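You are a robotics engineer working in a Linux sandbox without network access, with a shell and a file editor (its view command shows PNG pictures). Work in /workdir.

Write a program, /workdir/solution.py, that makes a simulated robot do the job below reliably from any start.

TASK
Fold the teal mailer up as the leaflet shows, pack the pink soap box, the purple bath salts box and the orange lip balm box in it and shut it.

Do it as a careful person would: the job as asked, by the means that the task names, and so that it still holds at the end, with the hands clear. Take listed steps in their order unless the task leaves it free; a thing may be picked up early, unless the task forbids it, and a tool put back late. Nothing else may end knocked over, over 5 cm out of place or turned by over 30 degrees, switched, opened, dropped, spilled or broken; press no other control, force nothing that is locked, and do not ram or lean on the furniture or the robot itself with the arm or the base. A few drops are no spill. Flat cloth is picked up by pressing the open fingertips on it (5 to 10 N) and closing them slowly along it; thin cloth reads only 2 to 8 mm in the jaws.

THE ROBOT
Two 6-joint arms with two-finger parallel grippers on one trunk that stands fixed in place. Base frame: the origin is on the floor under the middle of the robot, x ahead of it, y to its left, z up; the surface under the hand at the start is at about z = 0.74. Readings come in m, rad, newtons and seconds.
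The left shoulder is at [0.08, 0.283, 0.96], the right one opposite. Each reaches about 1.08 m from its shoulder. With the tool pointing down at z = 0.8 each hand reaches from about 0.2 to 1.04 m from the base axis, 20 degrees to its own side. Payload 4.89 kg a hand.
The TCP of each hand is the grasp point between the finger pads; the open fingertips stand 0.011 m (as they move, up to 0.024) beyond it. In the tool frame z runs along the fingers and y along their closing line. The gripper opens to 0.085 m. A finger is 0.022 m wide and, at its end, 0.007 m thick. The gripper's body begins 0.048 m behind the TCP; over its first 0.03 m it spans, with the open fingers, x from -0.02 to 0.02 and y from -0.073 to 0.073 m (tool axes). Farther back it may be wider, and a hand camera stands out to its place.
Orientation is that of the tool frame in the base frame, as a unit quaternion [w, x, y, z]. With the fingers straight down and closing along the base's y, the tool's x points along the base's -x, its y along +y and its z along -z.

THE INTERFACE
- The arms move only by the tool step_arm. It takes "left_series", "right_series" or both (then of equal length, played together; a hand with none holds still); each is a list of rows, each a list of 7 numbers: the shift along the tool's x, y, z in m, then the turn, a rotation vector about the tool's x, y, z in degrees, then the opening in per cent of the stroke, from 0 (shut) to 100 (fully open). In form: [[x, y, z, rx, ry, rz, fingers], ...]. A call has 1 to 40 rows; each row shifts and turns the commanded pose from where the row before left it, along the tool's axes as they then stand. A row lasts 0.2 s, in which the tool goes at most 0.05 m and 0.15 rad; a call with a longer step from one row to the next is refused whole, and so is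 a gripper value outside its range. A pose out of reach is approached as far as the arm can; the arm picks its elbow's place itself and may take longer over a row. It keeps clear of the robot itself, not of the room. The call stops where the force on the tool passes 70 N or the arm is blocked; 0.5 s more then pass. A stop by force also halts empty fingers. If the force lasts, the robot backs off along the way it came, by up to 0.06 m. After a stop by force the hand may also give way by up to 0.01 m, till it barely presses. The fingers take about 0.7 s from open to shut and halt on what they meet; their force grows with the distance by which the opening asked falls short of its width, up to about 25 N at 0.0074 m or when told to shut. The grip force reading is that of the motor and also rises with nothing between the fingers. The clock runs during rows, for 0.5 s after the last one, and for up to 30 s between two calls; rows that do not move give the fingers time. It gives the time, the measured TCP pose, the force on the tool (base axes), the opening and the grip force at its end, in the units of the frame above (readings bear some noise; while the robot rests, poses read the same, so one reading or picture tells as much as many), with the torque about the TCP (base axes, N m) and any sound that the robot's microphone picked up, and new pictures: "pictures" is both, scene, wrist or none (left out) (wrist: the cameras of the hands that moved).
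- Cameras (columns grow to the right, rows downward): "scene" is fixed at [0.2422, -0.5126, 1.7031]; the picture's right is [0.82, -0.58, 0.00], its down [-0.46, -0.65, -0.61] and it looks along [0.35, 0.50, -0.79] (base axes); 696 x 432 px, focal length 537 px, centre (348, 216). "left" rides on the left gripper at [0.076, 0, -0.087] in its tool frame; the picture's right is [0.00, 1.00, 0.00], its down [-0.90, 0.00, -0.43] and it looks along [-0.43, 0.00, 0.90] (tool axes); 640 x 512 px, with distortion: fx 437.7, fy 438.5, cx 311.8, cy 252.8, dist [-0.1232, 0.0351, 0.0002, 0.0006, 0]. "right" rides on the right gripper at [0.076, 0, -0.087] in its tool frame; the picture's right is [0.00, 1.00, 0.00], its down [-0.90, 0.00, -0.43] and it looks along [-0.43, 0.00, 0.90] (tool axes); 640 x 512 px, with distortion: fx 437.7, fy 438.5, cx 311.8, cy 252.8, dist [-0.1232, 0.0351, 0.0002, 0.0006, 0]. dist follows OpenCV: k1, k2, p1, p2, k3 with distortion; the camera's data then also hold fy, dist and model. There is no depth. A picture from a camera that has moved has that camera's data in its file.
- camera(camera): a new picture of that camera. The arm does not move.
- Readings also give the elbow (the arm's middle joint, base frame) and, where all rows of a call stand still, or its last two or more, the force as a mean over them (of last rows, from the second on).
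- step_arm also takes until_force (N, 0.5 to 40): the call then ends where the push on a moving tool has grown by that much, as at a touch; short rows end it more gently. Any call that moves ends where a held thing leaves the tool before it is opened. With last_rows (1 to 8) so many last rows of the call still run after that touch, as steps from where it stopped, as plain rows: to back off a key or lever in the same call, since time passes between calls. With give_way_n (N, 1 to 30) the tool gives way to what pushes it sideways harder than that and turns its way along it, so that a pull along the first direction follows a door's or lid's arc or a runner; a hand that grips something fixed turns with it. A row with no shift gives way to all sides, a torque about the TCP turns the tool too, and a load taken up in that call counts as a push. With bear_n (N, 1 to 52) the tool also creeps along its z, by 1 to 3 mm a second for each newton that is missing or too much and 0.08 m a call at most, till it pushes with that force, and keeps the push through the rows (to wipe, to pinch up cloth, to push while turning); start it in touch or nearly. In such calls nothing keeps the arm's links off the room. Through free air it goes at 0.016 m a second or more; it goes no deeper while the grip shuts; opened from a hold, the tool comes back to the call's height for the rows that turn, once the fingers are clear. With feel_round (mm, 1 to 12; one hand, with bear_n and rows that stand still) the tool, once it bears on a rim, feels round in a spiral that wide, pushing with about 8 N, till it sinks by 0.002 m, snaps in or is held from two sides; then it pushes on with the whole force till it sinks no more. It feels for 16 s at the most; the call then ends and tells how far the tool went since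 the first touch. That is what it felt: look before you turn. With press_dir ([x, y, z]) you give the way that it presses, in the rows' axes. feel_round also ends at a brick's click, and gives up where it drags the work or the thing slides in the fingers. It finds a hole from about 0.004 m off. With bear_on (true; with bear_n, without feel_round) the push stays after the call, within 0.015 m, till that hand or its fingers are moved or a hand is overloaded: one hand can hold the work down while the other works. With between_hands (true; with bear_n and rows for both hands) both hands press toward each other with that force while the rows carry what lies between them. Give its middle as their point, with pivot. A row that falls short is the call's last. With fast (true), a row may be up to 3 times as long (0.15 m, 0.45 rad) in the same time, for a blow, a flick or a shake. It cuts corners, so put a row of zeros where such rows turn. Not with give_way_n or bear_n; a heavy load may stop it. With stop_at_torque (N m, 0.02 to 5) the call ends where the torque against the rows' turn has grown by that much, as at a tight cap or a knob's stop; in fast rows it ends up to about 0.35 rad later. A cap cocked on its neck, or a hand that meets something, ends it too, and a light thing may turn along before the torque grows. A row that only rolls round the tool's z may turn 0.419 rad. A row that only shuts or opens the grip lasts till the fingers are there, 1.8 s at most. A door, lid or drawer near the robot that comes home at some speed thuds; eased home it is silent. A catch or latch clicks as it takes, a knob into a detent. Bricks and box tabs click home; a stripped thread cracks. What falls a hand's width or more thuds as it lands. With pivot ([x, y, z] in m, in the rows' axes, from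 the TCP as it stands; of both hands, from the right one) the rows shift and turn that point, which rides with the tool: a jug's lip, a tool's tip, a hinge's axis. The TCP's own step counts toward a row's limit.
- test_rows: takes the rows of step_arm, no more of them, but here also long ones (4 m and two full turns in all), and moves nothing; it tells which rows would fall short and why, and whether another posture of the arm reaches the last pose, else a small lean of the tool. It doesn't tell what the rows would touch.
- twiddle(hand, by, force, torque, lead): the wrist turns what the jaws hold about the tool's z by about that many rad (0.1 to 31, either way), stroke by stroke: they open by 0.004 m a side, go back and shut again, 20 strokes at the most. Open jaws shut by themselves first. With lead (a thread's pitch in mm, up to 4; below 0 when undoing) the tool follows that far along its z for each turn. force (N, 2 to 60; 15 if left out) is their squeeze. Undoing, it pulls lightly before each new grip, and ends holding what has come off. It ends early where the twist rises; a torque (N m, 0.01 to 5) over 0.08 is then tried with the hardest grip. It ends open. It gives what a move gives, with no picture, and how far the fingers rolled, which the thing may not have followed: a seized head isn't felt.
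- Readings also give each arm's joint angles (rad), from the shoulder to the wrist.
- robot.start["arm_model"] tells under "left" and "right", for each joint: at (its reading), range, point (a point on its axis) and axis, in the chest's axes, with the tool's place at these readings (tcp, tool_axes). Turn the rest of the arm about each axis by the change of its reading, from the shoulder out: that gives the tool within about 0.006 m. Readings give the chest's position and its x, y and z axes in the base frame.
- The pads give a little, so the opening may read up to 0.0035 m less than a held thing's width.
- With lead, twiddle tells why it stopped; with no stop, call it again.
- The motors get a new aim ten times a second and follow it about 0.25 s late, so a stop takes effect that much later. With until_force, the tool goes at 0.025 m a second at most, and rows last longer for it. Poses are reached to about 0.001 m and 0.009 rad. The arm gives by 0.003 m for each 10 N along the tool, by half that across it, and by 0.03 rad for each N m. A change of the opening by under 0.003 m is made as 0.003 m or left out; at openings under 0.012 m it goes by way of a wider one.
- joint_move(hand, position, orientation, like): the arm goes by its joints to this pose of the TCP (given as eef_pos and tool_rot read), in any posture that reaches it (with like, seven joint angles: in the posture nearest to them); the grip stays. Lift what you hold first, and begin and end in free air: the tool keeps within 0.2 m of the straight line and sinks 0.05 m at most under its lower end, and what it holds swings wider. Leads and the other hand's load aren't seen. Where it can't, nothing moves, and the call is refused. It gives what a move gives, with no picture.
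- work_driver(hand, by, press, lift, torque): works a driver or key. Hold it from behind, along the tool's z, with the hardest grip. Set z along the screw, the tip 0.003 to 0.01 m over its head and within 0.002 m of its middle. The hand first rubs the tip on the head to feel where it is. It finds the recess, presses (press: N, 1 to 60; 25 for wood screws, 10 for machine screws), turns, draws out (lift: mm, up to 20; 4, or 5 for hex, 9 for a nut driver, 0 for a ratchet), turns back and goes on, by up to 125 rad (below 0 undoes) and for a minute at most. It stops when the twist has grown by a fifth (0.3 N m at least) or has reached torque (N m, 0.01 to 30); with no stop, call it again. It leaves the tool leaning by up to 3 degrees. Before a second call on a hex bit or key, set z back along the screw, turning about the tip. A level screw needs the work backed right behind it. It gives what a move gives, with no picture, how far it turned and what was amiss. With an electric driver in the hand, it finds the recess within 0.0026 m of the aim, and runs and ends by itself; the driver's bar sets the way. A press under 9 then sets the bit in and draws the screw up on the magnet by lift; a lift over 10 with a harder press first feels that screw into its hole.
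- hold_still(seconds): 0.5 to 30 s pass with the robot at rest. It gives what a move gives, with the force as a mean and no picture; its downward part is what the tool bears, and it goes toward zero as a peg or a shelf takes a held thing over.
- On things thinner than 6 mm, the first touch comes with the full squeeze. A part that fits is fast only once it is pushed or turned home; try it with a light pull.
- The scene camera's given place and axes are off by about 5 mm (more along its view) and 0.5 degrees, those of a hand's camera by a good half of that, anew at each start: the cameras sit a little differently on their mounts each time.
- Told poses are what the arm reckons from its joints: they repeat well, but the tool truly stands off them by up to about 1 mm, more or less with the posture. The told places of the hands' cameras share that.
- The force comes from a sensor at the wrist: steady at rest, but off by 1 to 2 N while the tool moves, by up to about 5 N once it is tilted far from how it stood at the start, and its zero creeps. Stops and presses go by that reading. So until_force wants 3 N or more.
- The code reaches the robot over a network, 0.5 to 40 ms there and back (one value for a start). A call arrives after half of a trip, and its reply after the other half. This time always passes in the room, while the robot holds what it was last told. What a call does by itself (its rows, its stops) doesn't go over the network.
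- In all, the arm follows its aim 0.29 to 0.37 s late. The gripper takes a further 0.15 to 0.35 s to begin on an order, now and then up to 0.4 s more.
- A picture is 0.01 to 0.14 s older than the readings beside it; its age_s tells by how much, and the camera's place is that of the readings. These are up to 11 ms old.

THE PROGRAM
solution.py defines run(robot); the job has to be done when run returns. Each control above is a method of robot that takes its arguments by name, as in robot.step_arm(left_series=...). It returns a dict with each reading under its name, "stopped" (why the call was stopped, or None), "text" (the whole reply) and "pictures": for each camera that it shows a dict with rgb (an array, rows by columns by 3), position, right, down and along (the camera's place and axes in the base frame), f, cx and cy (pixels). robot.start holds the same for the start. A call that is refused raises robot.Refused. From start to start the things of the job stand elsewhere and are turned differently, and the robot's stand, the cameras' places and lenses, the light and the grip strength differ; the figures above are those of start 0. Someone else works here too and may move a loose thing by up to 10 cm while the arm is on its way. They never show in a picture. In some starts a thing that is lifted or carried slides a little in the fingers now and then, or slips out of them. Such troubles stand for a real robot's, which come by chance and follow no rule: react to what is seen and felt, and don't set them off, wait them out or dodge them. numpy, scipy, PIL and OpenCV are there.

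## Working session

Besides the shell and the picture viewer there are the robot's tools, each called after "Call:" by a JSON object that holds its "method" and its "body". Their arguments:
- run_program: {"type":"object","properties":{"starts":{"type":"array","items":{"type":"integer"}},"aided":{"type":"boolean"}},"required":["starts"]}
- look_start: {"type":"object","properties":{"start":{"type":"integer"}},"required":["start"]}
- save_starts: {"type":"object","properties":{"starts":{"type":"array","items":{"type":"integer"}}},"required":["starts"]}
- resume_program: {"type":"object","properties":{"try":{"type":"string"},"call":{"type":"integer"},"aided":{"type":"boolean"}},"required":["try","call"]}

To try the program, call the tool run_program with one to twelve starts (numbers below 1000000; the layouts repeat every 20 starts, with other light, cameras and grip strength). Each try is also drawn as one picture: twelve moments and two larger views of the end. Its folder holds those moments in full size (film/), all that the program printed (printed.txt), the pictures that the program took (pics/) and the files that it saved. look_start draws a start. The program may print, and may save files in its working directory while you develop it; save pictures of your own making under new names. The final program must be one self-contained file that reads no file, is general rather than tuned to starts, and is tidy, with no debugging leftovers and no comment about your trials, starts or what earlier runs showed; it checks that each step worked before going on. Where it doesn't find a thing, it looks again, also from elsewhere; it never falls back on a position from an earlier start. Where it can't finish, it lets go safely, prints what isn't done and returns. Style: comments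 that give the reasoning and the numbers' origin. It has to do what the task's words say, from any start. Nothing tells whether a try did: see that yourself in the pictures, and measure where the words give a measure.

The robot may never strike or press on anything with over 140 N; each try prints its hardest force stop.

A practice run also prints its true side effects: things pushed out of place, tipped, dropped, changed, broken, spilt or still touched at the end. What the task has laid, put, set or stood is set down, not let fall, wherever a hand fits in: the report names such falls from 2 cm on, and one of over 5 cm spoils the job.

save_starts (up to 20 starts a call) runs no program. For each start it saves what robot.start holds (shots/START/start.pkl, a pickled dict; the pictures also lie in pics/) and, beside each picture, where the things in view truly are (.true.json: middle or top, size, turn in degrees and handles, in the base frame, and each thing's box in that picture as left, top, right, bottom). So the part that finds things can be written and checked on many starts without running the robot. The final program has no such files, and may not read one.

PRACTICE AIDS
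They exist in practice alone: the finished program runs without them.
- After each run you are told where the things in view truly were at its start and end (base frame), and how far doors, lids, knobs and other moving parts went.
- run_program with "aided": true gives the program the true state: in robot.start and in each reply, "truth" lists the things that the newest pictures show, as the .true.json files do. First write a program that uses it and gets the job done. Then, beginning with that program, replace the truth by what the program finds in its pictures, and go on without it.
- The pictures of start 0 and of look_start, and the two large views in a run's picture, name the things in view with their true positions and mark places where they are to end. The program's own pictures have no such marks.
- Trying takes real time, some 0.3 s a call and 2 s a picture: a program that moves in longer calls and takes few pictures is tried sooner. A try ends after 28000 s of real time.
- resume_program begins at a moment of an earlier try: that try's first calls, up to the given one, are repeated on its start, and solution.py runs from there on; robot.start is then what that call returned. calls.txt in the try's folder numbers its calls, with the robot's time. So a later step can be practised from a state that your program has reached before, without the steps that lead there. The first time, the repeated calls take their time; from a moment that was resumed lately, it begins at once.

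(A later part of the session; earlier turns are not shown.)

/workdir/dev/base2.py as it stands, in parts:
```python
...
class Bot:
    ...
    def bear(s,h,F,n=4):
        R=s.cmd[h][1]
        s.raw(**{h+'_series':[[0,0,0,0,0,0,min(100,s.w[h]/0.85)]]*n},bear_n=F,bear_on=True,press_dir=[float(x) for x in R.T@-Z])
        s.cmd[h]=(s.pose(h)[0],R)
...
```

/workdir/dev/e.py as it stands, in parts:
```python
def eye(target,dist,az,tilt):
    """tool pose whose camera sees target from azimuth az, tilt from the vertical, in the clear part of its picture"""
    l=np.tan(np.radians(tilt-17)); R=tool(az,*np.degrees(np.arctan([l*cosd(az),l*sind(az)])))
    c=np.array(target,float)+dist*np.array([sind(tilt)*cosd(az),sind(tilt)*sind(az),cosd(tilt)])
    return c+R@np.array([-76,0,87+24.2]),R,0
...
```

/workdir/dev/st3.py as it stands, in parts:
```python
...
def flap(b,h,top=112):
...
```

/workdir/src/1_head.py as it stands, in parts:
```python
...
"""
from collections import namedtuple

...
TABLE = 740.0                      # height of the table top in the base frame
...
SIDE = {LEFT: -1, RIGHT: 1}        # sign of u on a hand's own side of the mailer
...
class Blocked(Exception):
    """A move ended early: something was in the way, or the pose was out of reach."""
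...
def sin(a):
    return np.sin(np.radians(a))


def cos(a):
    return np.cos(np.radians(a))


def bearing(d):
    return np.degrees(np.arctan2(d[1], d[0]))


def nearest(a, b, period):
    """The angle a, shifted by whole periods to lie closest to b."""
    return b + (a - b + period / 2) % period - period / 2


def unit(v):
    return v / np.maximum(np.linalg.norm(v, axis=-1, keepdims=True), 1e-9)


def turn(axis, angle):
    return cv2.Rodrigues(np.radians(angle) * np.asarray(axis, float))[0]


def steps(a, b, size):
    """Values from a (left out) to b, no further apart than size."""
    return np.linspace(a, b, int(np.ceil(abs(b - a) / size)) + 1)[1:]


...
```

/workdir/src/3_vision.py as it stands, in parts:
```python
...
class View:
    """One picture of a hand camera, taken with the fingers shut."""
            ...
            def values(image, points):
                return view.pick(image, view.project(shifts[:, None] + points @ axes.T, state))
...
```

View /workdir/view/all.png

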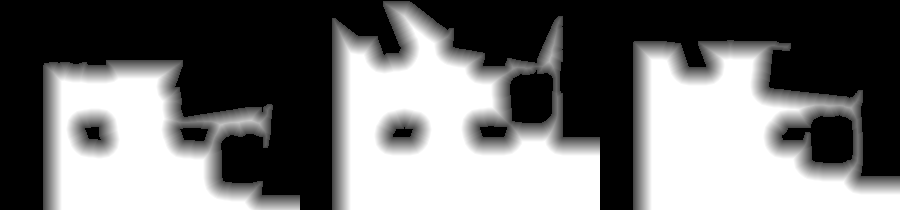

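```bash
cd /workdir; for r in 036 037 038 039 040 041; do echo "== $r $(head -3 runs/${r}_start19/printed.txt 2>/dev/null| cut -c1-100)"; awk '/^def run/{n=NR} {a[NR]=$0} END{for(i=n;i<=NR;i++)print a[i]}' runs/${r}_start19/solution.py | cut -c1-220 | head -$([ $r = 040 -o $r = 041 -o $r = 039 ] && echo 16 || echo 0); done; cat runs/035_start19/log.txt | cut -c1-200; cat runs/040_start19/log.txt | cut -c1-200;  cat runs/043_start19/log.txt | cut -c1-200
```

```text
== 036 
== 037 
== 038 
== 039 
def run(robot):
    b=Bot(robot); b.look('scene'); b.mailer(); su=1; h=R_; g=L
    b.say('start'); b.go(h,b.tip(h)+[1.5,0,2],tool(-90,0,-32),step=1,turn=0.02); b.say('align'); b.grip(h,4); b.say('pinch',h); log(b.last[h+'_grasp_force'])
    b.by(g,[0,0,60]); b.go(g,[-60,0,120],tool(180,-35,0),80); b.go(g,[-10,0,60]); b.look(g); b.look(h);b.say('look')
    for F in (20,35,50):
        b.bear(h,F,8); b.say('down',h); txt(b)
    b.look(g); b.look(h); log(b.T['teal mailer right inner wall']); log(b.T['teal mailer right wall top']); log(b.T['teal mailer right outer wall'])
== 040 
def run(robot):
    b=Bot(robot); b.look('scene'); b.mailer(); su=1; h=R_; g=L; b.w[h]=4
    b.go(g,[-30,-4,90],None,40); b.say('away')
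    for F in (52,52,52):
        b.bear(h,F,12); b.say('down',h); txt(b)
    b.look(g)
    for k in range(3):
        b.by(h,[0,0,-2],step=1); b.say('more',h); txt(b)
    b.look(g); log(b.T['teal mailer right inner wall']); log(b.T['teal mailer right wall top']); log(b.T['teal mailer right outer wall'])
== 041 Traceback (most recent call last):
  File "<frozen runpy>", line 203, in _run_module_as_main
  File "<frozen runpy>", line 88, in _run_code
def run(robot):
    b=Bot(robot); b.look('scene'); b.mailer(); b.w[R_]=4
    b.by(R_,[0,0,17]); b.say('less',R_); b.cmd[R_]=(b.pose(R_)[0],b.cmd[R_][1]); b.grip(R_,30); b.say('open',R_); b.by(R_,[0,-30,70]); b.look('scene'); b.say('free',R_)
    su=-1; h,g=L,R_; b.mailer()
    b.path({h:[([-60,-20,130],),([su*235,0,120],tool(-90),0)]})
    RH=tool(-90-90*su,-18*su,-2)
    b.path({g:[([-su*70,-30,180],RH,24),([-su*40,-4,70],)]}); hold(b,g,(-30*su,0),RH,w=24); b.mailer()
    b.go(h,[su*235,0,80],tool(-90),0); f=Flap((161.7*su,0),(su,0),67,-90); scoop(b,h,f,[(15,8),(35,12),(54,12)])
    W=[w for a,w in raise_way(su)]
    b.path({h:[([su*242,0,5],W[0][1],0),([su*235,0,5],),([su*230,0,8],),([su*225,0,12],),([su*220,0,17],)]+W[3:]}); b.say('raise',h)
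    W=[w for a,w in roll_way(su)]
    b.path({h:W[:22]}); b.say('roll',h)
    b.path({h:W[22:30]}); b.say('roll',h)
    b.path({h:W[30:35]}); b.say('roll',h)
    b.path({h:[([su*85,0,30],tool(-90),22),([su*87,10,28],tool(-90,0,-32),18)]}); b.say('lean',h)
    lock(b,h,su); unhold(b,g); b.look('scene'); b.say('end')
[2] raise: 263s R(97.1 0.0 108.6) F(2.7 -0.6 0.9) | M(-3 1 1) y-0 F=72 B=70 Ro=60 Rt=17 Ri=48 LFe=82 RFe=82 LBe=78 RBe=78
[3] roll: 267s R(77.7 0.7 76.0) F(1.2 0.7 1.5) w55.5 | M(-3 1 1) y-0 Ro=82 Ri=63 RFe=86 RBe=86
[4] roll: 269s R(70.1 0.4 47.7) F(0.9 -0.8 2.4) w55.5 | M(-3 1 1) y-0 Ro=88 Ri=93 RFe=89 RBe=89
[5] roll: 271s R(72.6 0.4 36.2) F(-5.3 0.2 1.9) w44.7 | M(-3 1 1) y-0 Ro=90 Rt=11 Ri=121
[7] free: 273s L(-67.4 -5.5 108.8) F(-0.4 -0.8 -0.7) w27.3 R(74.1 0.6 35.7) F(-0.5 0.0 2.0) w44.4 | M(-1 1 1) y-0 lid=3 tuck=13 Rt=15 Ri=117
[9] on ears: 276s L(-97.6 2.0 62.1) F(-1.6 0.8 11.6) w57.6 | M(0 0 1) y-0 F=78
[10] closing: 295s L(-97.5 -0.7 50.2) F(-2.1 -1.4 12.2) w20.4 | M(0 0 1) y-0 F=91 B=91 lid=-4 Ro=86
[11] held: 296s L(-97.1 -0.1 48.5) F(-0.3 -1.6 22.7) w20.7 | M(0 0 1) y-0 
[11] both: 296s L(-97.1 -0.1 48.5) F(-0.3 -1.6 22.7) w20.7 R(75.3 -0.6 35.4) F(-0.3 0.7 0.6) w44.4 | M(0 0 1) y-0 
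left-the-tool 12 stopped in row 4 (right hand): the held 
[13] roll: 299s R(79.7 0.6 29.5) F(-1.4 0.5 3.2) w31.2 | M(0 0 1) y-0 lid=-6 Ro=90 Rt=12 Ri=137
[14] roll: 300s R(84.6 0.1 25.1) F(-6.7 3.1 3.4) w20.4 | M(0 0 1) y-0 Rt=28 Ri=134 RFe=90 RBe=90
[17] pinch: 303s R(90.6 0.1 22.3) F(2.1 2.1 0.3) w9.3 | M(0 0 2) y-0 Rt=55 Ri=124
40.4
[18] down: 304s R(90.5 0.1 22.1) F(2.7 -1.4 14.7) w9.3 | M(0 0 1) y-0 Rt=57 Ri=122
[19] open: 307s R(90.4 -0.3 22.9) F(-0.9 -0.2 -0.1) w30.0 | M(0 0 2) y-0 Rt=47 Ri=118
[21] up: 309s L(-97.4 -2.4 88.6) F(0.1 -0.9 -0.2) w19.2 R(90.7 -0.5 106.6) F(0.6 -0.1 -0.6) w30.0 | M(1 -0 1) y-0 F=80 B=76 lid=-1 Ro=52 Rt=26 Ri=79 RFe=82 RBe=78
left-the-tool 2 stopped in row 1 (left hand): the held t
[3] away: 330s L(-29.5 -4.0 90.1) F(0.0 -1.6 -1.4) w39.9 R(90.4 10.3 14.5) F(8.2 -1.0 49.9) w9.6 | M(0 0 1) y-0 F=91 B=87 lid=-5 Ro=90 Rt=70 Ri=110 LFe=77 RFe=90 LBe=75
[4] down: 333s R(89.8 10.2 12.3) F(7.6 0.2 52.8) w9.6 | M(0 0 2) y1 Rt=88 Ri=93 heard: click, click
['heard: click, click']
[5] down: 336s R(89.6 10.2 12.0) F(7.5 0.1 53.3) w9.6 | M(-0 -1 2) y1 Rt=90 Ri=90
[]
[6] down: 339s R(89.5 10.1 11.8) F(5.0 0.2 50.7) w9.6 | M(-0 -1 2) y1 Rt=92 Ri=89
[]
[8] more: 340s R(89.5 10.1 11.8) F(5.4 -0.1 55.3) w9.6 | M(-0 -1 2) y1 RBe=90
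[]
[9] more: 341s R(89.2 10.1 11.7) F(6.1 -0.1 60.2) w9.6 | M(-0 -1 2) y1 Rt=94 Ri=87
[]
[10] more: 342s R(89.2 10.1 11.6) F(6.3 -0.3 65.1) w9.6 | M(-0 -1 2) y1 
[]
{'name': 'teal mailer right inner wall', 'centre': [0.461, -0.012, 0.774], 'handles': [[0.461, -0.012, 0.75]], 'moves': 'turns', 'axis': [-1.0, -0.08, 0.0], 'pivot': [0.461, -0.012, 0.806], 'now': 86.
{'name': 'teal mailer right wall top', 'centre': [0.461, -0.015, 0.806], 'moves': 'turns', 'axis': [-1.0, -0.08, 0.0], 'pivot': [0.462, -0.019, 0.806], 'now': 94.4, 'shut_open': [90.0, 0.0]}
{'name': 'teal mailer right outer wall', 'centre': [0.462, -0.019, 0.774], 'moves': 'turns', 'axis': [-1.0, -0.08, 0.0], 'pivot': [0.462, -0.019, 0.741], 'now': 90.0, 'shut_open': [90.0, 0.0]}
[1] start: 391s L(-84.5 -1.5 23.8) F(7.5 -2.2 5.4) w21.3 R(28.5 -3.1 5.4) F(6.5 -3.2 33.5) w25.5 | M(0 0 1) y0 F=87 B=87 lid=-5 Lo=89 Lt=90 Li=75 Ro=90 Rt=87 Ri=93 LFe=89 LBe=89 RBe=90
[2] close: 392s L(-84.8 -1.5 23.7) F(9.2 -5.1 7.7) w20.7 R(28.3 -2.9 5.4) F(6.0 -2.6 33.1) w25.5 | M(0 0 1) y0 Li=77
[3] close: 394s L(-86.9 -1.0 24.2) F(9.3 -3.7 8.3) w18.0 R(28.2 -2.8 5.5) F(4.6 -2.3 32.8) w25.2 | M(0 0 1) y0 Lt=80 Li=89
[4] pinch: 395s L(-91.0 -1.0 24.5) F(2.9 -6.0 11.4) w9.3 R(28.0 -2.9 5.5) F(4.5 -0.9 34.9) w25.5 | M(-1 0 1) y0 Lt=72 Li=109
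[6] lean: 398s L(-91.5 10.4 22.6) F(0.7 -0.9 1.4) w15.3 R(28.0 -2.9 5.5) F(4.7 -1.4 35.4) w25.5 | M(-1 0 1) y0 Lt=79 Li=100
[7] pinch: 400s L(-90.8 10.0 21.6) F(0.9 -4.1 1.4) w9.6 R(28.0 -2.9 5.5) F(5.5 -1.0 35.6) w25.5 | M(-1 0 1) y0  heard: click, click
[8] down: 402s L(-90.8 9.4 11.5) F(0.7 -4.9 47.3) w9.3 | M(-1 0 1) y0 Lt=95 Li=86
[9] down: 405s L(-90.8 9.1 11.1) F(1.2 -5.9 51.0) w9.3 | M(-1 0 1) y0 
[10] down: 408s L(-90.8 9.0 10.9) F(2.2 -5.7 49.0) w9.3 | M(-1 0 1) y0 
[11] down: 410s L(-90.8 9.0 10.8) F(1.9 -5.2 49.4) w9.3 | M(-1 0 1) y0 
OFF 12 left 16 ['head pan, tilt: [0.192, 0.915]']
[13] open: 413s L(-91.0 8.8 12.4) F(0.8 0.2 4.4) w29.7 | M(-1 0 1) y0 
OFF 15 right 15 ['head pan, tilt: [0.192, 0.915]']
[16] end: 416s L(-91.0 -10.0 80.0) F(0.7 -1.4 1.0) w29.7 R(46.1 -5.7 67.6) F(0.4 -0.3 -0.5) w25.2 | M(4 -5 1) y1 F=89
```

```bash
cd /workdir; cat > src/4_hands.py <<'E'
# ------------------------------------------------------------------ moving the hands

# A waypoint: the point between the fingertips' ends, the tool's axes, the opening. None: as before.
Pose = namedtuple('Pose', 'tip axes width', defaults=(None, None, None))
STROKE = 85.0


def tip_length(width):
    """From the TCP to the fingertips' ends. The fingers swing on 57.3 mm links, which gives the
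    told 11 mm when open and 24 mm when shut."""
    return np.sqrt(57.3 ** 2 - (width / 2 - 5.4) ** 2) - 32.7


def swing_between(a, b):
    """The shortest rotation vector (degrees) that takes direction a to direction b."""
    across = np.cross(a, b)
    return unit(across) * np.degrees(np.arctan2(np.linalg.norm(across), a @ b))


def tool(camera, lean_u=0, lean_v=0):
    """Axes of a tool that points down, its camera toward the bearing `camera`, its upper end leaning
    toward +u and +v. The fingers close across the camera's bearing."""
    down = -unit(np.array([np.tan(np.radians(lean_u)), np.tan(np.radians(lean_v)), 1]))
    return turn(swing_between(-Z, down), 1) @ turn(Z, camera) @ np.diag([1.0, -1.0, -1.0])


def leaning(camera, lean):
    """The same, leaning by `lean` toward the side of its camera."""
    return turn(np.cross(Z, turn(Z, camera) @ U), lean) @ tool(camera)


def looking_at(target, eye):
    """The shut hand with its camera at eye. The part of the picture that the fingers leave free has
    its middle 17 degrees off the tool's axis; the target is put there."""
    back = np.subtract(eye, target)
    axes = leaning(bearing(back), 90 - bearing((np.hypot(*back[:2]), back[2])) - 17)
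    return Pose(eye + axes @ (-76, 0, 87 + tip_length(0)), axes, 0)


class Hands:
    """Turns waypoints into the rows of step_arm, and keeps track of what the arms were told."""

    def __init__(self, robot):
        self.robot, self.reading = robot, robot.start
        self.clicked = False
        self.width = {hand: min(self.opening(hand), STROKE) for hand in SIDE}
        self.aim = {hand: self.measured(hand) for hand in SIDE}
        self.work_in()

    def work_in(self, x=0, y=0, yaw=0):
        """Choose the frame of waypoints and readings; the room's if none is given."""
        self.origin, self.frame = np.array([x, y, 0.0]), turn(Z, yaw)

    def measured(self, hand):
        return (np.asarray(self.reading[hand + '_eef_pos']) * 1000 - TABLE * Z,
                Rotation.from_quat(np.roll(self.reading[hand + '_tool_rot'], -1)).as_matrix())

    def opening(self, hand):
        return self.reading[hand + '_width'] * 1000

    def force(self, hand):
        return self.reading[hand + '_force'] @ self.frame

    def tip(self, hand, felt=False):
        """Where the fingertips were told to be, or (felt) where they are."""
        tcp, axes = self.measured(hand) if felt else self.aim[hand]
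        return (tcp + axes[:, 2] * tip_length(self.width[hand]) - self.origin) @ self.frame

    def rows(self, hand, start, goal, count):
        """Rows from one pose (in the room) to the next, and the pose after each."""
        swing, roll = self.split_turn(hand, start.axes, goal.axes)
        rows, poses = [], [start]
        for share in np.arange(1, count + 1) / count:
            old = poses[-1]
            new = Pose(start.tip + share * (goal.tip - start.tip),
                       turn(swing, share) @ start.axes @ turn(Z, roll * share),
                       start.width + share * (goal.width - start.width))
            shift = (self.tcp(new) - self.tcp(old)) @ old.axes / 1000
            spin = Rotation.from_matrix(old.axes.T @ new.axes).as_rotvec(degrees=True)
            rows.append([*shift.tolist(), *spin.tolist(), float(np.clip(100 * new.width / STROKE, 0, 100))])
            poses.append(new)
        return rows, poses[1:]

    @staticmethod
    def tcp(pose):
        return pose.tip - pose.axes[:, 2] * tip_length(pose.width)

    @staticmethod
    def split_turn(hand, start, goal):
        """A turn as a swing of the tool's axis and a roll about it. The last joint ends where the
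        camera points ahead and a little inward, so the roll goes the way that does not pass there."""
        swing = swing_between(start[:, 2], goal[:, 2])
        roll = bearing((turn(swing, 1) @ start).T @ goal[:, 0])
        middle = 180 + 30 * SIDE[hand]
        before, after = (nearest(bearing(turn(swing_between(axes[:, 2], -Z), 1) @ axes[:, 0]), middle, 360)
                         for axes in (start, goal))
        return swing, nearest(roll, before - after, 360)

    def move(self, hand, way, **options):
        return self.move_both({hand: way}, **options)

    def move_both(self, ways, step=40, bear=None, stay=False, touch=None, carrying=False):
        """Go through the waypoints, at most `step` a row. bear: (force, direction) to press with
        meanwhile, and to stay with afterwards. touch: force at which to stop; tells whether it did."""
        now = {hand: Pose(self.origin + self.frame @ self.tip(hand), self.aim[hand][1], self.width[hand])
               for hand in ways}
        rows, poses, legs = {hand: [] for hand in ways}, {hand: [] for hand in ways}, []
        for leg in range(max(map(len, ways.values()))):
            goals, count = {}, 1
            for hand, way in ways.items():
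                old, (tip, axes, width) = now[hand], way[min(leg, len(way) - 1)]
                new = goals[hand] = Pose(old.tip if tip is None else self.origin + self.frame @ tip,
                                         old.axes if axes is None else self.frame @ axes,
                                         old.width if width is None else width)
                swing, roll = self.split_turn(hand, old.axes, new.axes)
                angle, length = np.hypot(np.linalg.norm(swing), roll), np.linalg.norm(new.tip - old.tip)
                travel = length + 0.45 * angle + abs(tip_length(new.width) - tip_length(old.width))
                # A row may move the TCP by 50 mm and turn it by 8.6 degrees.
                count = max(count, int(np.ceil(max(length / step, angle / 8, travel / 48) - 1e-6)))
            for hand in ways:
                more_rows, more_poses = self.rows(hand, now[hand], goals[hand], count)
                rows[hand] += more_rows
                poses[hand] += more_poses
            now, legs = goals, legs + [leg] * count

        options = {'until_force': touch} if touch else {}
        if bear:
            axes = self.aim[next(iter(ways))][1]
            options = {'bear_n': bear[0], 'press_dir': (self.frame @ bear[1] @ axes).tolist(), 'bear_on': stay}
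        for first in range(0, len(legs), 40):
            self.call(self.robot.step_arm, **{hand + '_series': rows[hand][first:first + 40] for hand in ways},
                      **options)
            stopped = self.reading['stopped'] or ''
            fell_short = 'as far as' in self.reading['text']
            row = re.search(r'row (\d+)', stopped)
            last = min(first + (int(row[1]) if row else 40), len(legs)) - 1
            for hand in ways:
                pose = poses[hand][last]
                self.aim[hand], self.width[hand] = (self.tcp(pose), pose.axes), pose.width
                if fell_short or (stopped and not touch):
                    self.aim[hand] = self.measured(hand)
                self.correct_aim(hand, always=bool(bear or stopped))
            if 'left the tool' in stopped and not carrying:     # card that came off the fingers
                rest = {hand: way[min(legs[last], len(way) - 1):] for hand, way in ways.items()}
                rest = {hand: [Pose(way[0].tip, *self.kept(ways[hand], legs[last]))] + way[1:]
                        for hand, way in rest.items()}
                return self.move_both(rest, step, bear, stay, touch)
            if touch and stopped and 'left the tool' not in stopped:
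                return True
            if stopped or fell_short:
                raise Blocked(stopped or 'out of reach')
        return False

    @staticmethod
    def kept(way, leg):
        """The axes and the opening that hold at a waypoint."""
        return [next((pose[k] for pose in way[leg::-1] if pose[k] is not None), None) for k in (1, 2)]

    def correct_aim(self, hand, always):
        """Pressing and stops shift the arm's aim. It lies beyond the measured pose by the arm's give:
        0.18 mm a newton across the tool and twice that along it."""
        tcp, axes = self.measured(hand)
        force = np.asarray(self.reading[hand + '_force'])
        aim = tcp - 0.18 * (force + axes[:, 2] * (axes[:, 2] @ force))
        if always or (np.linalg.norm(force) < 3 and np.linalg.norm(aim - self.aim[hand][0]) > 1.5):
            self.aim[hand] = aim, self.aim[hand][1]

    def call(self, control, **arguments):
        self.reading = control(**arguments)
        self.clicked |= 'click' in self.reading['text']

    def grip(self, hand, width):
        self.call(self.robot.step_arm, **{hand + '_series': [[0] * 6 + [100 * min(width, STROKE) / STROKE]]})
        self.width[hand] = min(width, STROKE)

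    def press(self, hand, force, rows=4, direction=-Z, stay=True):
        self.move(hand, [Pose()] * rows, bear=(force, direction), stay=stay)

    def wait(self, seconds):
        self.call(self.robot.hold_still, seconds=seconds)

    def hold(self, hand, place, axes, width, force=35, brace=0):
        """Press the fingertips on the card at place, and keep them there. The arm's give also pushes
        them sideways, which would make the card creep: that push is taken out, or set to brace (N, along v)."""
        tip = place + (width / 2 * abs(axes[2, 1]) + 11 * abs(axes[2, 0])) * Z    # the lowest corner touches
        self.move(hand, [Pose(tip + 30 * Z, axes, width), Pose(tip + 12 * Z), Pose(tip + 3 * Z)], step=30)
        self.press(hand, force)
        for _ in range(2):
            aside = self.force(hand) * (1, 1, 0) + brace * V
            if np.linalg.norm(aside) < 2.5:
                break
            self.move(hand, [Pose(self.tip(hand) + aside / 4), Pose(), Pose()], bear=(force, -Z), stay=True)

    def rising(self, hand, height):
        """Waypoints that first take all load off the fingertips and then go straight up."""
        tip = self.tip(hand, felt=True)
        return [Pose(tip + Z), Pose(tip + 5 * Z), Pose(tip + max(height - tip[2], 5) * Z)]

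    def picture(self, hand):
        return View(hand, self.robot.camera(camera=hand)['pictures'][hand])


E
sed -i 's/^from collections import namedtuple/import re\nfrom collections import namedtuple/' src/1_head.py
cat > src/5_ways.py <<'E'
# ------------------------------------------------------------------ the fingers' ways round the card
# A crease resists with about 1 N m for each metre of its length, and when let go it keeps only
# about 0.56 of the greatest angle it was bent to. So every panel is bent far beyond its place.

class Swing:
    """A panel that turns up about a level hinge, and the poses of a finger at its free edge."""

    def __init__(self, hinge, outward, radius, camera):
        self.hinge, self.outward, self.radius, self.camera = hinge + CARD / 2 * Z, outward, radius, camera

    def toward(self, angle):
        return self.outward * cos(angle) + Z * sin(angle)

    def against_edge(self, angle):
        """Shut fingertips (5 mm to a side) with their outer face on the edge's upper corner."""
        return self.hinge + self.radius * self.toward(angle) + CARD / 2 * self.toward(angle + 90) \
            - CARD * Z + 5 * self.outward

    def under_edge(self, angle, tilt, depth, width, away=0):
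        """The edge lies on the inner face of one open finger, `depth` from its end."""
        edge = self.hinge + (self.radius + away) * self.toward(angle) + CARD / 2 * self.toward(angle - 90)
        end = edge - depth * self.toward(max(angle, 90 - tilt))
        return Pose(end + width / 2 * self.toward(180 - tilt), tool(self.camera, *tilt * self.outward[:2]), width)

    def arc(self, keys, start, end, size):
        """Such poses from one angle to another; keys are rows of (angle, tilt, depth, width)."""
        return [self.keyed(keys, angle) for angle in steps(start, end, size)]

    def keyed(self, keys, angle, away=0):
        angles, *columns = zip(*keys)
        return self.under_edge(angle, *(np.interp(angle, angles, column) for column in columns), away)


def ear_pose(side, end, wall, angle):
    """Shut fingers that push an ear to an angle. end is 1 at the back wall and -1 at the front wall."""
    up, inward = end * cos(wall) * V + sin(wall) * Z, cos(wall) * Z - end * sin(wall) * V
    radius, stand_off = np.interp(angle, (0, 60), (42, 37)), np.interp(angle, (0, 60), (13, 10))
    tip = (np.array([90 * side, 56.5 * end, CARD / 2]) + 30 * up
           + radius * (side * cos(angle) * U + sin(angle) * inward)
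           + stand_off * (side * sin(angle) * U - cos(angle) * inward))
    if end > 0:     # the lid's wing stands right above a back ear: lean out and forward to pass it
        camera, out, back = (np.interp(angle, (-15, 30, 60, 100, 142), column) for column in
                             ((90, 75, 60, 40, 30), (44, 44, 40, 32, 20), (0, -9, -20, -28, -28)))
    else:
        camera, out, back = 90, np.interp(angle, (0, 60), (8, 15)), 0
    return Pose(tip, tool(-90 + side * camera, side * out, back), 0)


def flat_dir(angle):
    return np.array([cos(angle), sin(angle)])


SIDE_HINGE = np.array([93.3, CARD / 2])    # (distance from the middle, height) of an outer wall's hinge


def side_pose(side, place, tilt, width):
    return Pose(np.array([side * place[0], 0, place[1]]), tool(-90, side * tilt), width)


def raise_pose(side, angle):
    """Shut fingers that carry the three panels of a side wall (131 mm, as they curl) up by the free edge."""
    depth = np.interp(angle, (12, 25, 92), (24, 27, 22))
    return side_pose(side, SIDE_HINGE + 131 * flat_dir(angle) + CARD / 2 * flat_dir(angle - 90)
                     - depth * flat_dir(max(angle, 65)) + np.interp(angle, (50, 70), (11, 7)) * flat_dir(-25), 25, 0)


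def roll_pose(side, roll, shift=0):
    """The inner finger rolls the inner wall over by an angle, while the outer one backs the outer wall."""
    hinge = SIDE_HINGE + 65 * flat_dir(91) + 6.9 * flat_dir(91 + min(roll, 90))
    contact = hinge + np.interp(roll, (60, 172), (42, 44)) * flat_dir(91 + roll) + CARD / 2 * flat_dir(1 + roll)
    tilt = np.interp(roll, (60, 100, 150), (25, 22, 0))
    # Until the panel lies square to the finger, the finger's outer corner touches it, 5 mm further in.
    inner = contact + np.interp(roll, (70, 110), (5, 0)) * flat_dir(-tilt)
    width = (np.interp(roll, (0, 15), (0, 1)) * max(0, (96.5 - inner[0]) / cos(tilt))
             + np.interp(roll, (0, 15, 60, 90), (0, 8, 8, 0)))
    return side_pose(side, inner + width / 2 * flat_dir(-tilt) + shift, tilt, width)


def lid_dir(angle):
    """Straight up at 0, toward the front wall at 90."""
    return cos(angle) * Z - sin(angle) * V


class Lid:
    """Poses at the lid, its wings and its flap. Lid angles here count from the vertical."""
    LENGTH, FLAP = 109.5, 59.0

    def __init__(self, state):
        back = state['back wall']
        self.hinge = (56.5 + 65 * cos(back)) * V + (CARD / 2 + 65 * sin(back)) * Z
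        self.angle = back - 90 + state['lid']

    def wing_pose(self, side, angle):
        """Shut fingers low on a wing's outer face, where the push bends the lid's hinge least."""
        inward = lid_dir(self.angle + 90)
        tip = (self.hinge + 82 * side * U + 50 * lid_dir(self.angle)
               + 41 * (side * cos(angle) * U + sin(angle) * inward)
               + 10.5 * (side * sin(angle) * U - cos(angle) * inward))
        lean = np.degrees(np.arctan(np.tan(np.radians(25)) * np.array([side * sin(angle), cos(angle)])))
        return Pose(tip, tool(-90 + side * (180 - max(angle, 15)), *lean), 0)

    def flap_pose(self, angle):
        """Shut fingertips on the flap's edge. Pushing along the lid bends the flap and not the lid."""
        radius = np.interp(angle, (60, 100), (self.FLAP, 52))
        tip = (self.hinge - 20 * U + self.LENGTH * lid_dir(self.angle) + radius * lid_dir(self.angle + angle)
               + CARD / 2 * abs(sin(self.angle + angle)) * Z)
        return Pose(tip, tool(-90, 0, -np.interp(angle, (50, 110), (0, 25))), 0)

    def corner_pose(self, lid, flap, lag=0, radius=36, slack=0):
        """One finger behind the lid and one on the flap, so that the opening sets the flap's angle.
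        The tool leans with the lid, less lag."""
        on_flap = radius * lid_dir(lid + flap) + CARD / 2 * lid_dir(lid + flap - 90)
        width = (on_flap @ lid_dir(lid + 90) + CARD / 2) / cos(lag)
        tip = self.hinge - 10 * U + self.LENGTH * lid_dir(lid) + on_flap - (width - slack) / 2 * lid_dir(lid - lag + 90)
        return Pose(tip, tool(-180, 0, lag - lid), width + slack)

    def press_pose(self, lid, lean, width, radius=82):
        """The rear finger on the lid, the other one clear before the front wall."""
        tip = (self.hinge - 10 * U + radius * lid_dir(lid) + CARD / 2 * lid_dir(lid - 90)
               + width / 2 * lid_dir(lean + 90))
        return Pose(tip, tool(-180, 0, -lean), width)


E
grep -h "stopped\|as far as" runs/*/log.txt | cut -c1-220 | sort | uniq | head -20; grep -l "keeps clear\|itself" runs/*/log.txt runs/*/calls.txt 2>/dev/null | head -3; sed -n 1,5p runs/051_start19/calls.txt | cut -c1-200
```

```text
OFF 2 right 53 0.4 ['right hand out of reach, approached as far as the arm can: row 6 (row 6: joint 3 at its end (1 is at the shoulder); short by 0.014 m and 0.0 rad)', "right joints allow a turn about the tool's z of: [
STOP 10 None ['right hand out of reach, approached as far as the arm can: row 7 (row 7: joint 3 at its end (1 is at the shoulder); short by 0.009 m and 0.087 rad)']
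STOP 12 None ['right hand out of reach, approached as far as the arm can: row 1 (row 1: joint 3 at its end (1 is at the shoulder); short by 0.026 m and 0.0 rad)']
STOP 14 stopped in row 2 (right hand): the held thing left the tool; the commanded pose is now the measured one []
STOP 15 stopped in row 3 (left hand): the force on the tool passed its limit at 74 N (the readings are from after the stop); the commanded pose is now the measured one []
STOP 21 stopped in row 18 (right hand): the force on the tool passed its limit at 93 N (the readings are from after the stop); the commanded pose is now the measured one []
STOP 22 None ["left hand out of reach, approached as far as the arm can: row 7 (row 7: the arm would meet the robot's body; short by 0.006 m and 0.0 rad)"]
STOP 23 None ["left hand out of reach, approached as far as the arm can: row 10 (row 10: the arm would meet the robot's body; short by 0.01 m and 0.0 rad)"]
STOP 23 stopped in row 5 (right hand): the force on the tool passed its limit at 70 N (the readings are from after the stop); the commanded pose is now the measured one []
STOP 26 None ['right hand out of reach, approached as far as the arm can: row 17 (row 17: the arm would meet the other arm; short by 0.038 m and 0.0 rad)']
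STOP 5 None ['right hand out of reach, approached as far as the arm can: row 28 (row 28: joint 6 at its end (1 is at the shoulder); short by 0.01 m and 0.122 rad)']
STOP 54 stopped in row 14 (left hand): the arm was blocked; the commanded pose is now the measured one []
STOP stopped in row 3 (left hand): the force on the tool passed its limit at 70 N (the readings are from after the stop); the commanded pose is now the measured one
['stopped', 'text', 'time_s', 'left_eef_pos', 'left_tool_rot', 'left_force', 'left_moment', 'left_width', 'left_grasp_force', 'left_joint angles', 'left_elbow', 'right_eef_pos', 'right_tool_rot', 'right_force', 'right_mo
[2] a: 56s L(-0.5 19.8 39.6) F(0.7 -0.3 1.0) w85.2 R(40.3 273.2 110.8) F(0.4 -0.1 -0.9) | M[0.446, 0.231, 0.741] y-86 t0 F=74 LFe=-1 RFe=-1 right hand out of reach, approached as far as the arm can: row 6 (row 6: joint 3
left-the-tool 12 stopped in row 1 (right hand): the held 
left-the-tool 12 stopped in row 3 (right hand): the held 
left-the-tool 12 stopped in row 4 (right hand): the held 
left-the-tool 13 stopped in row 3 (right hand): the held 
left-the-tool 14 stopped in row 2 (right hand): the held 
1 3.0 s step_arm
2 4.5 s step_arm
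3 5.7 s step_arm
4 9.5 s step_arm
5 10.7 s step_arm
```

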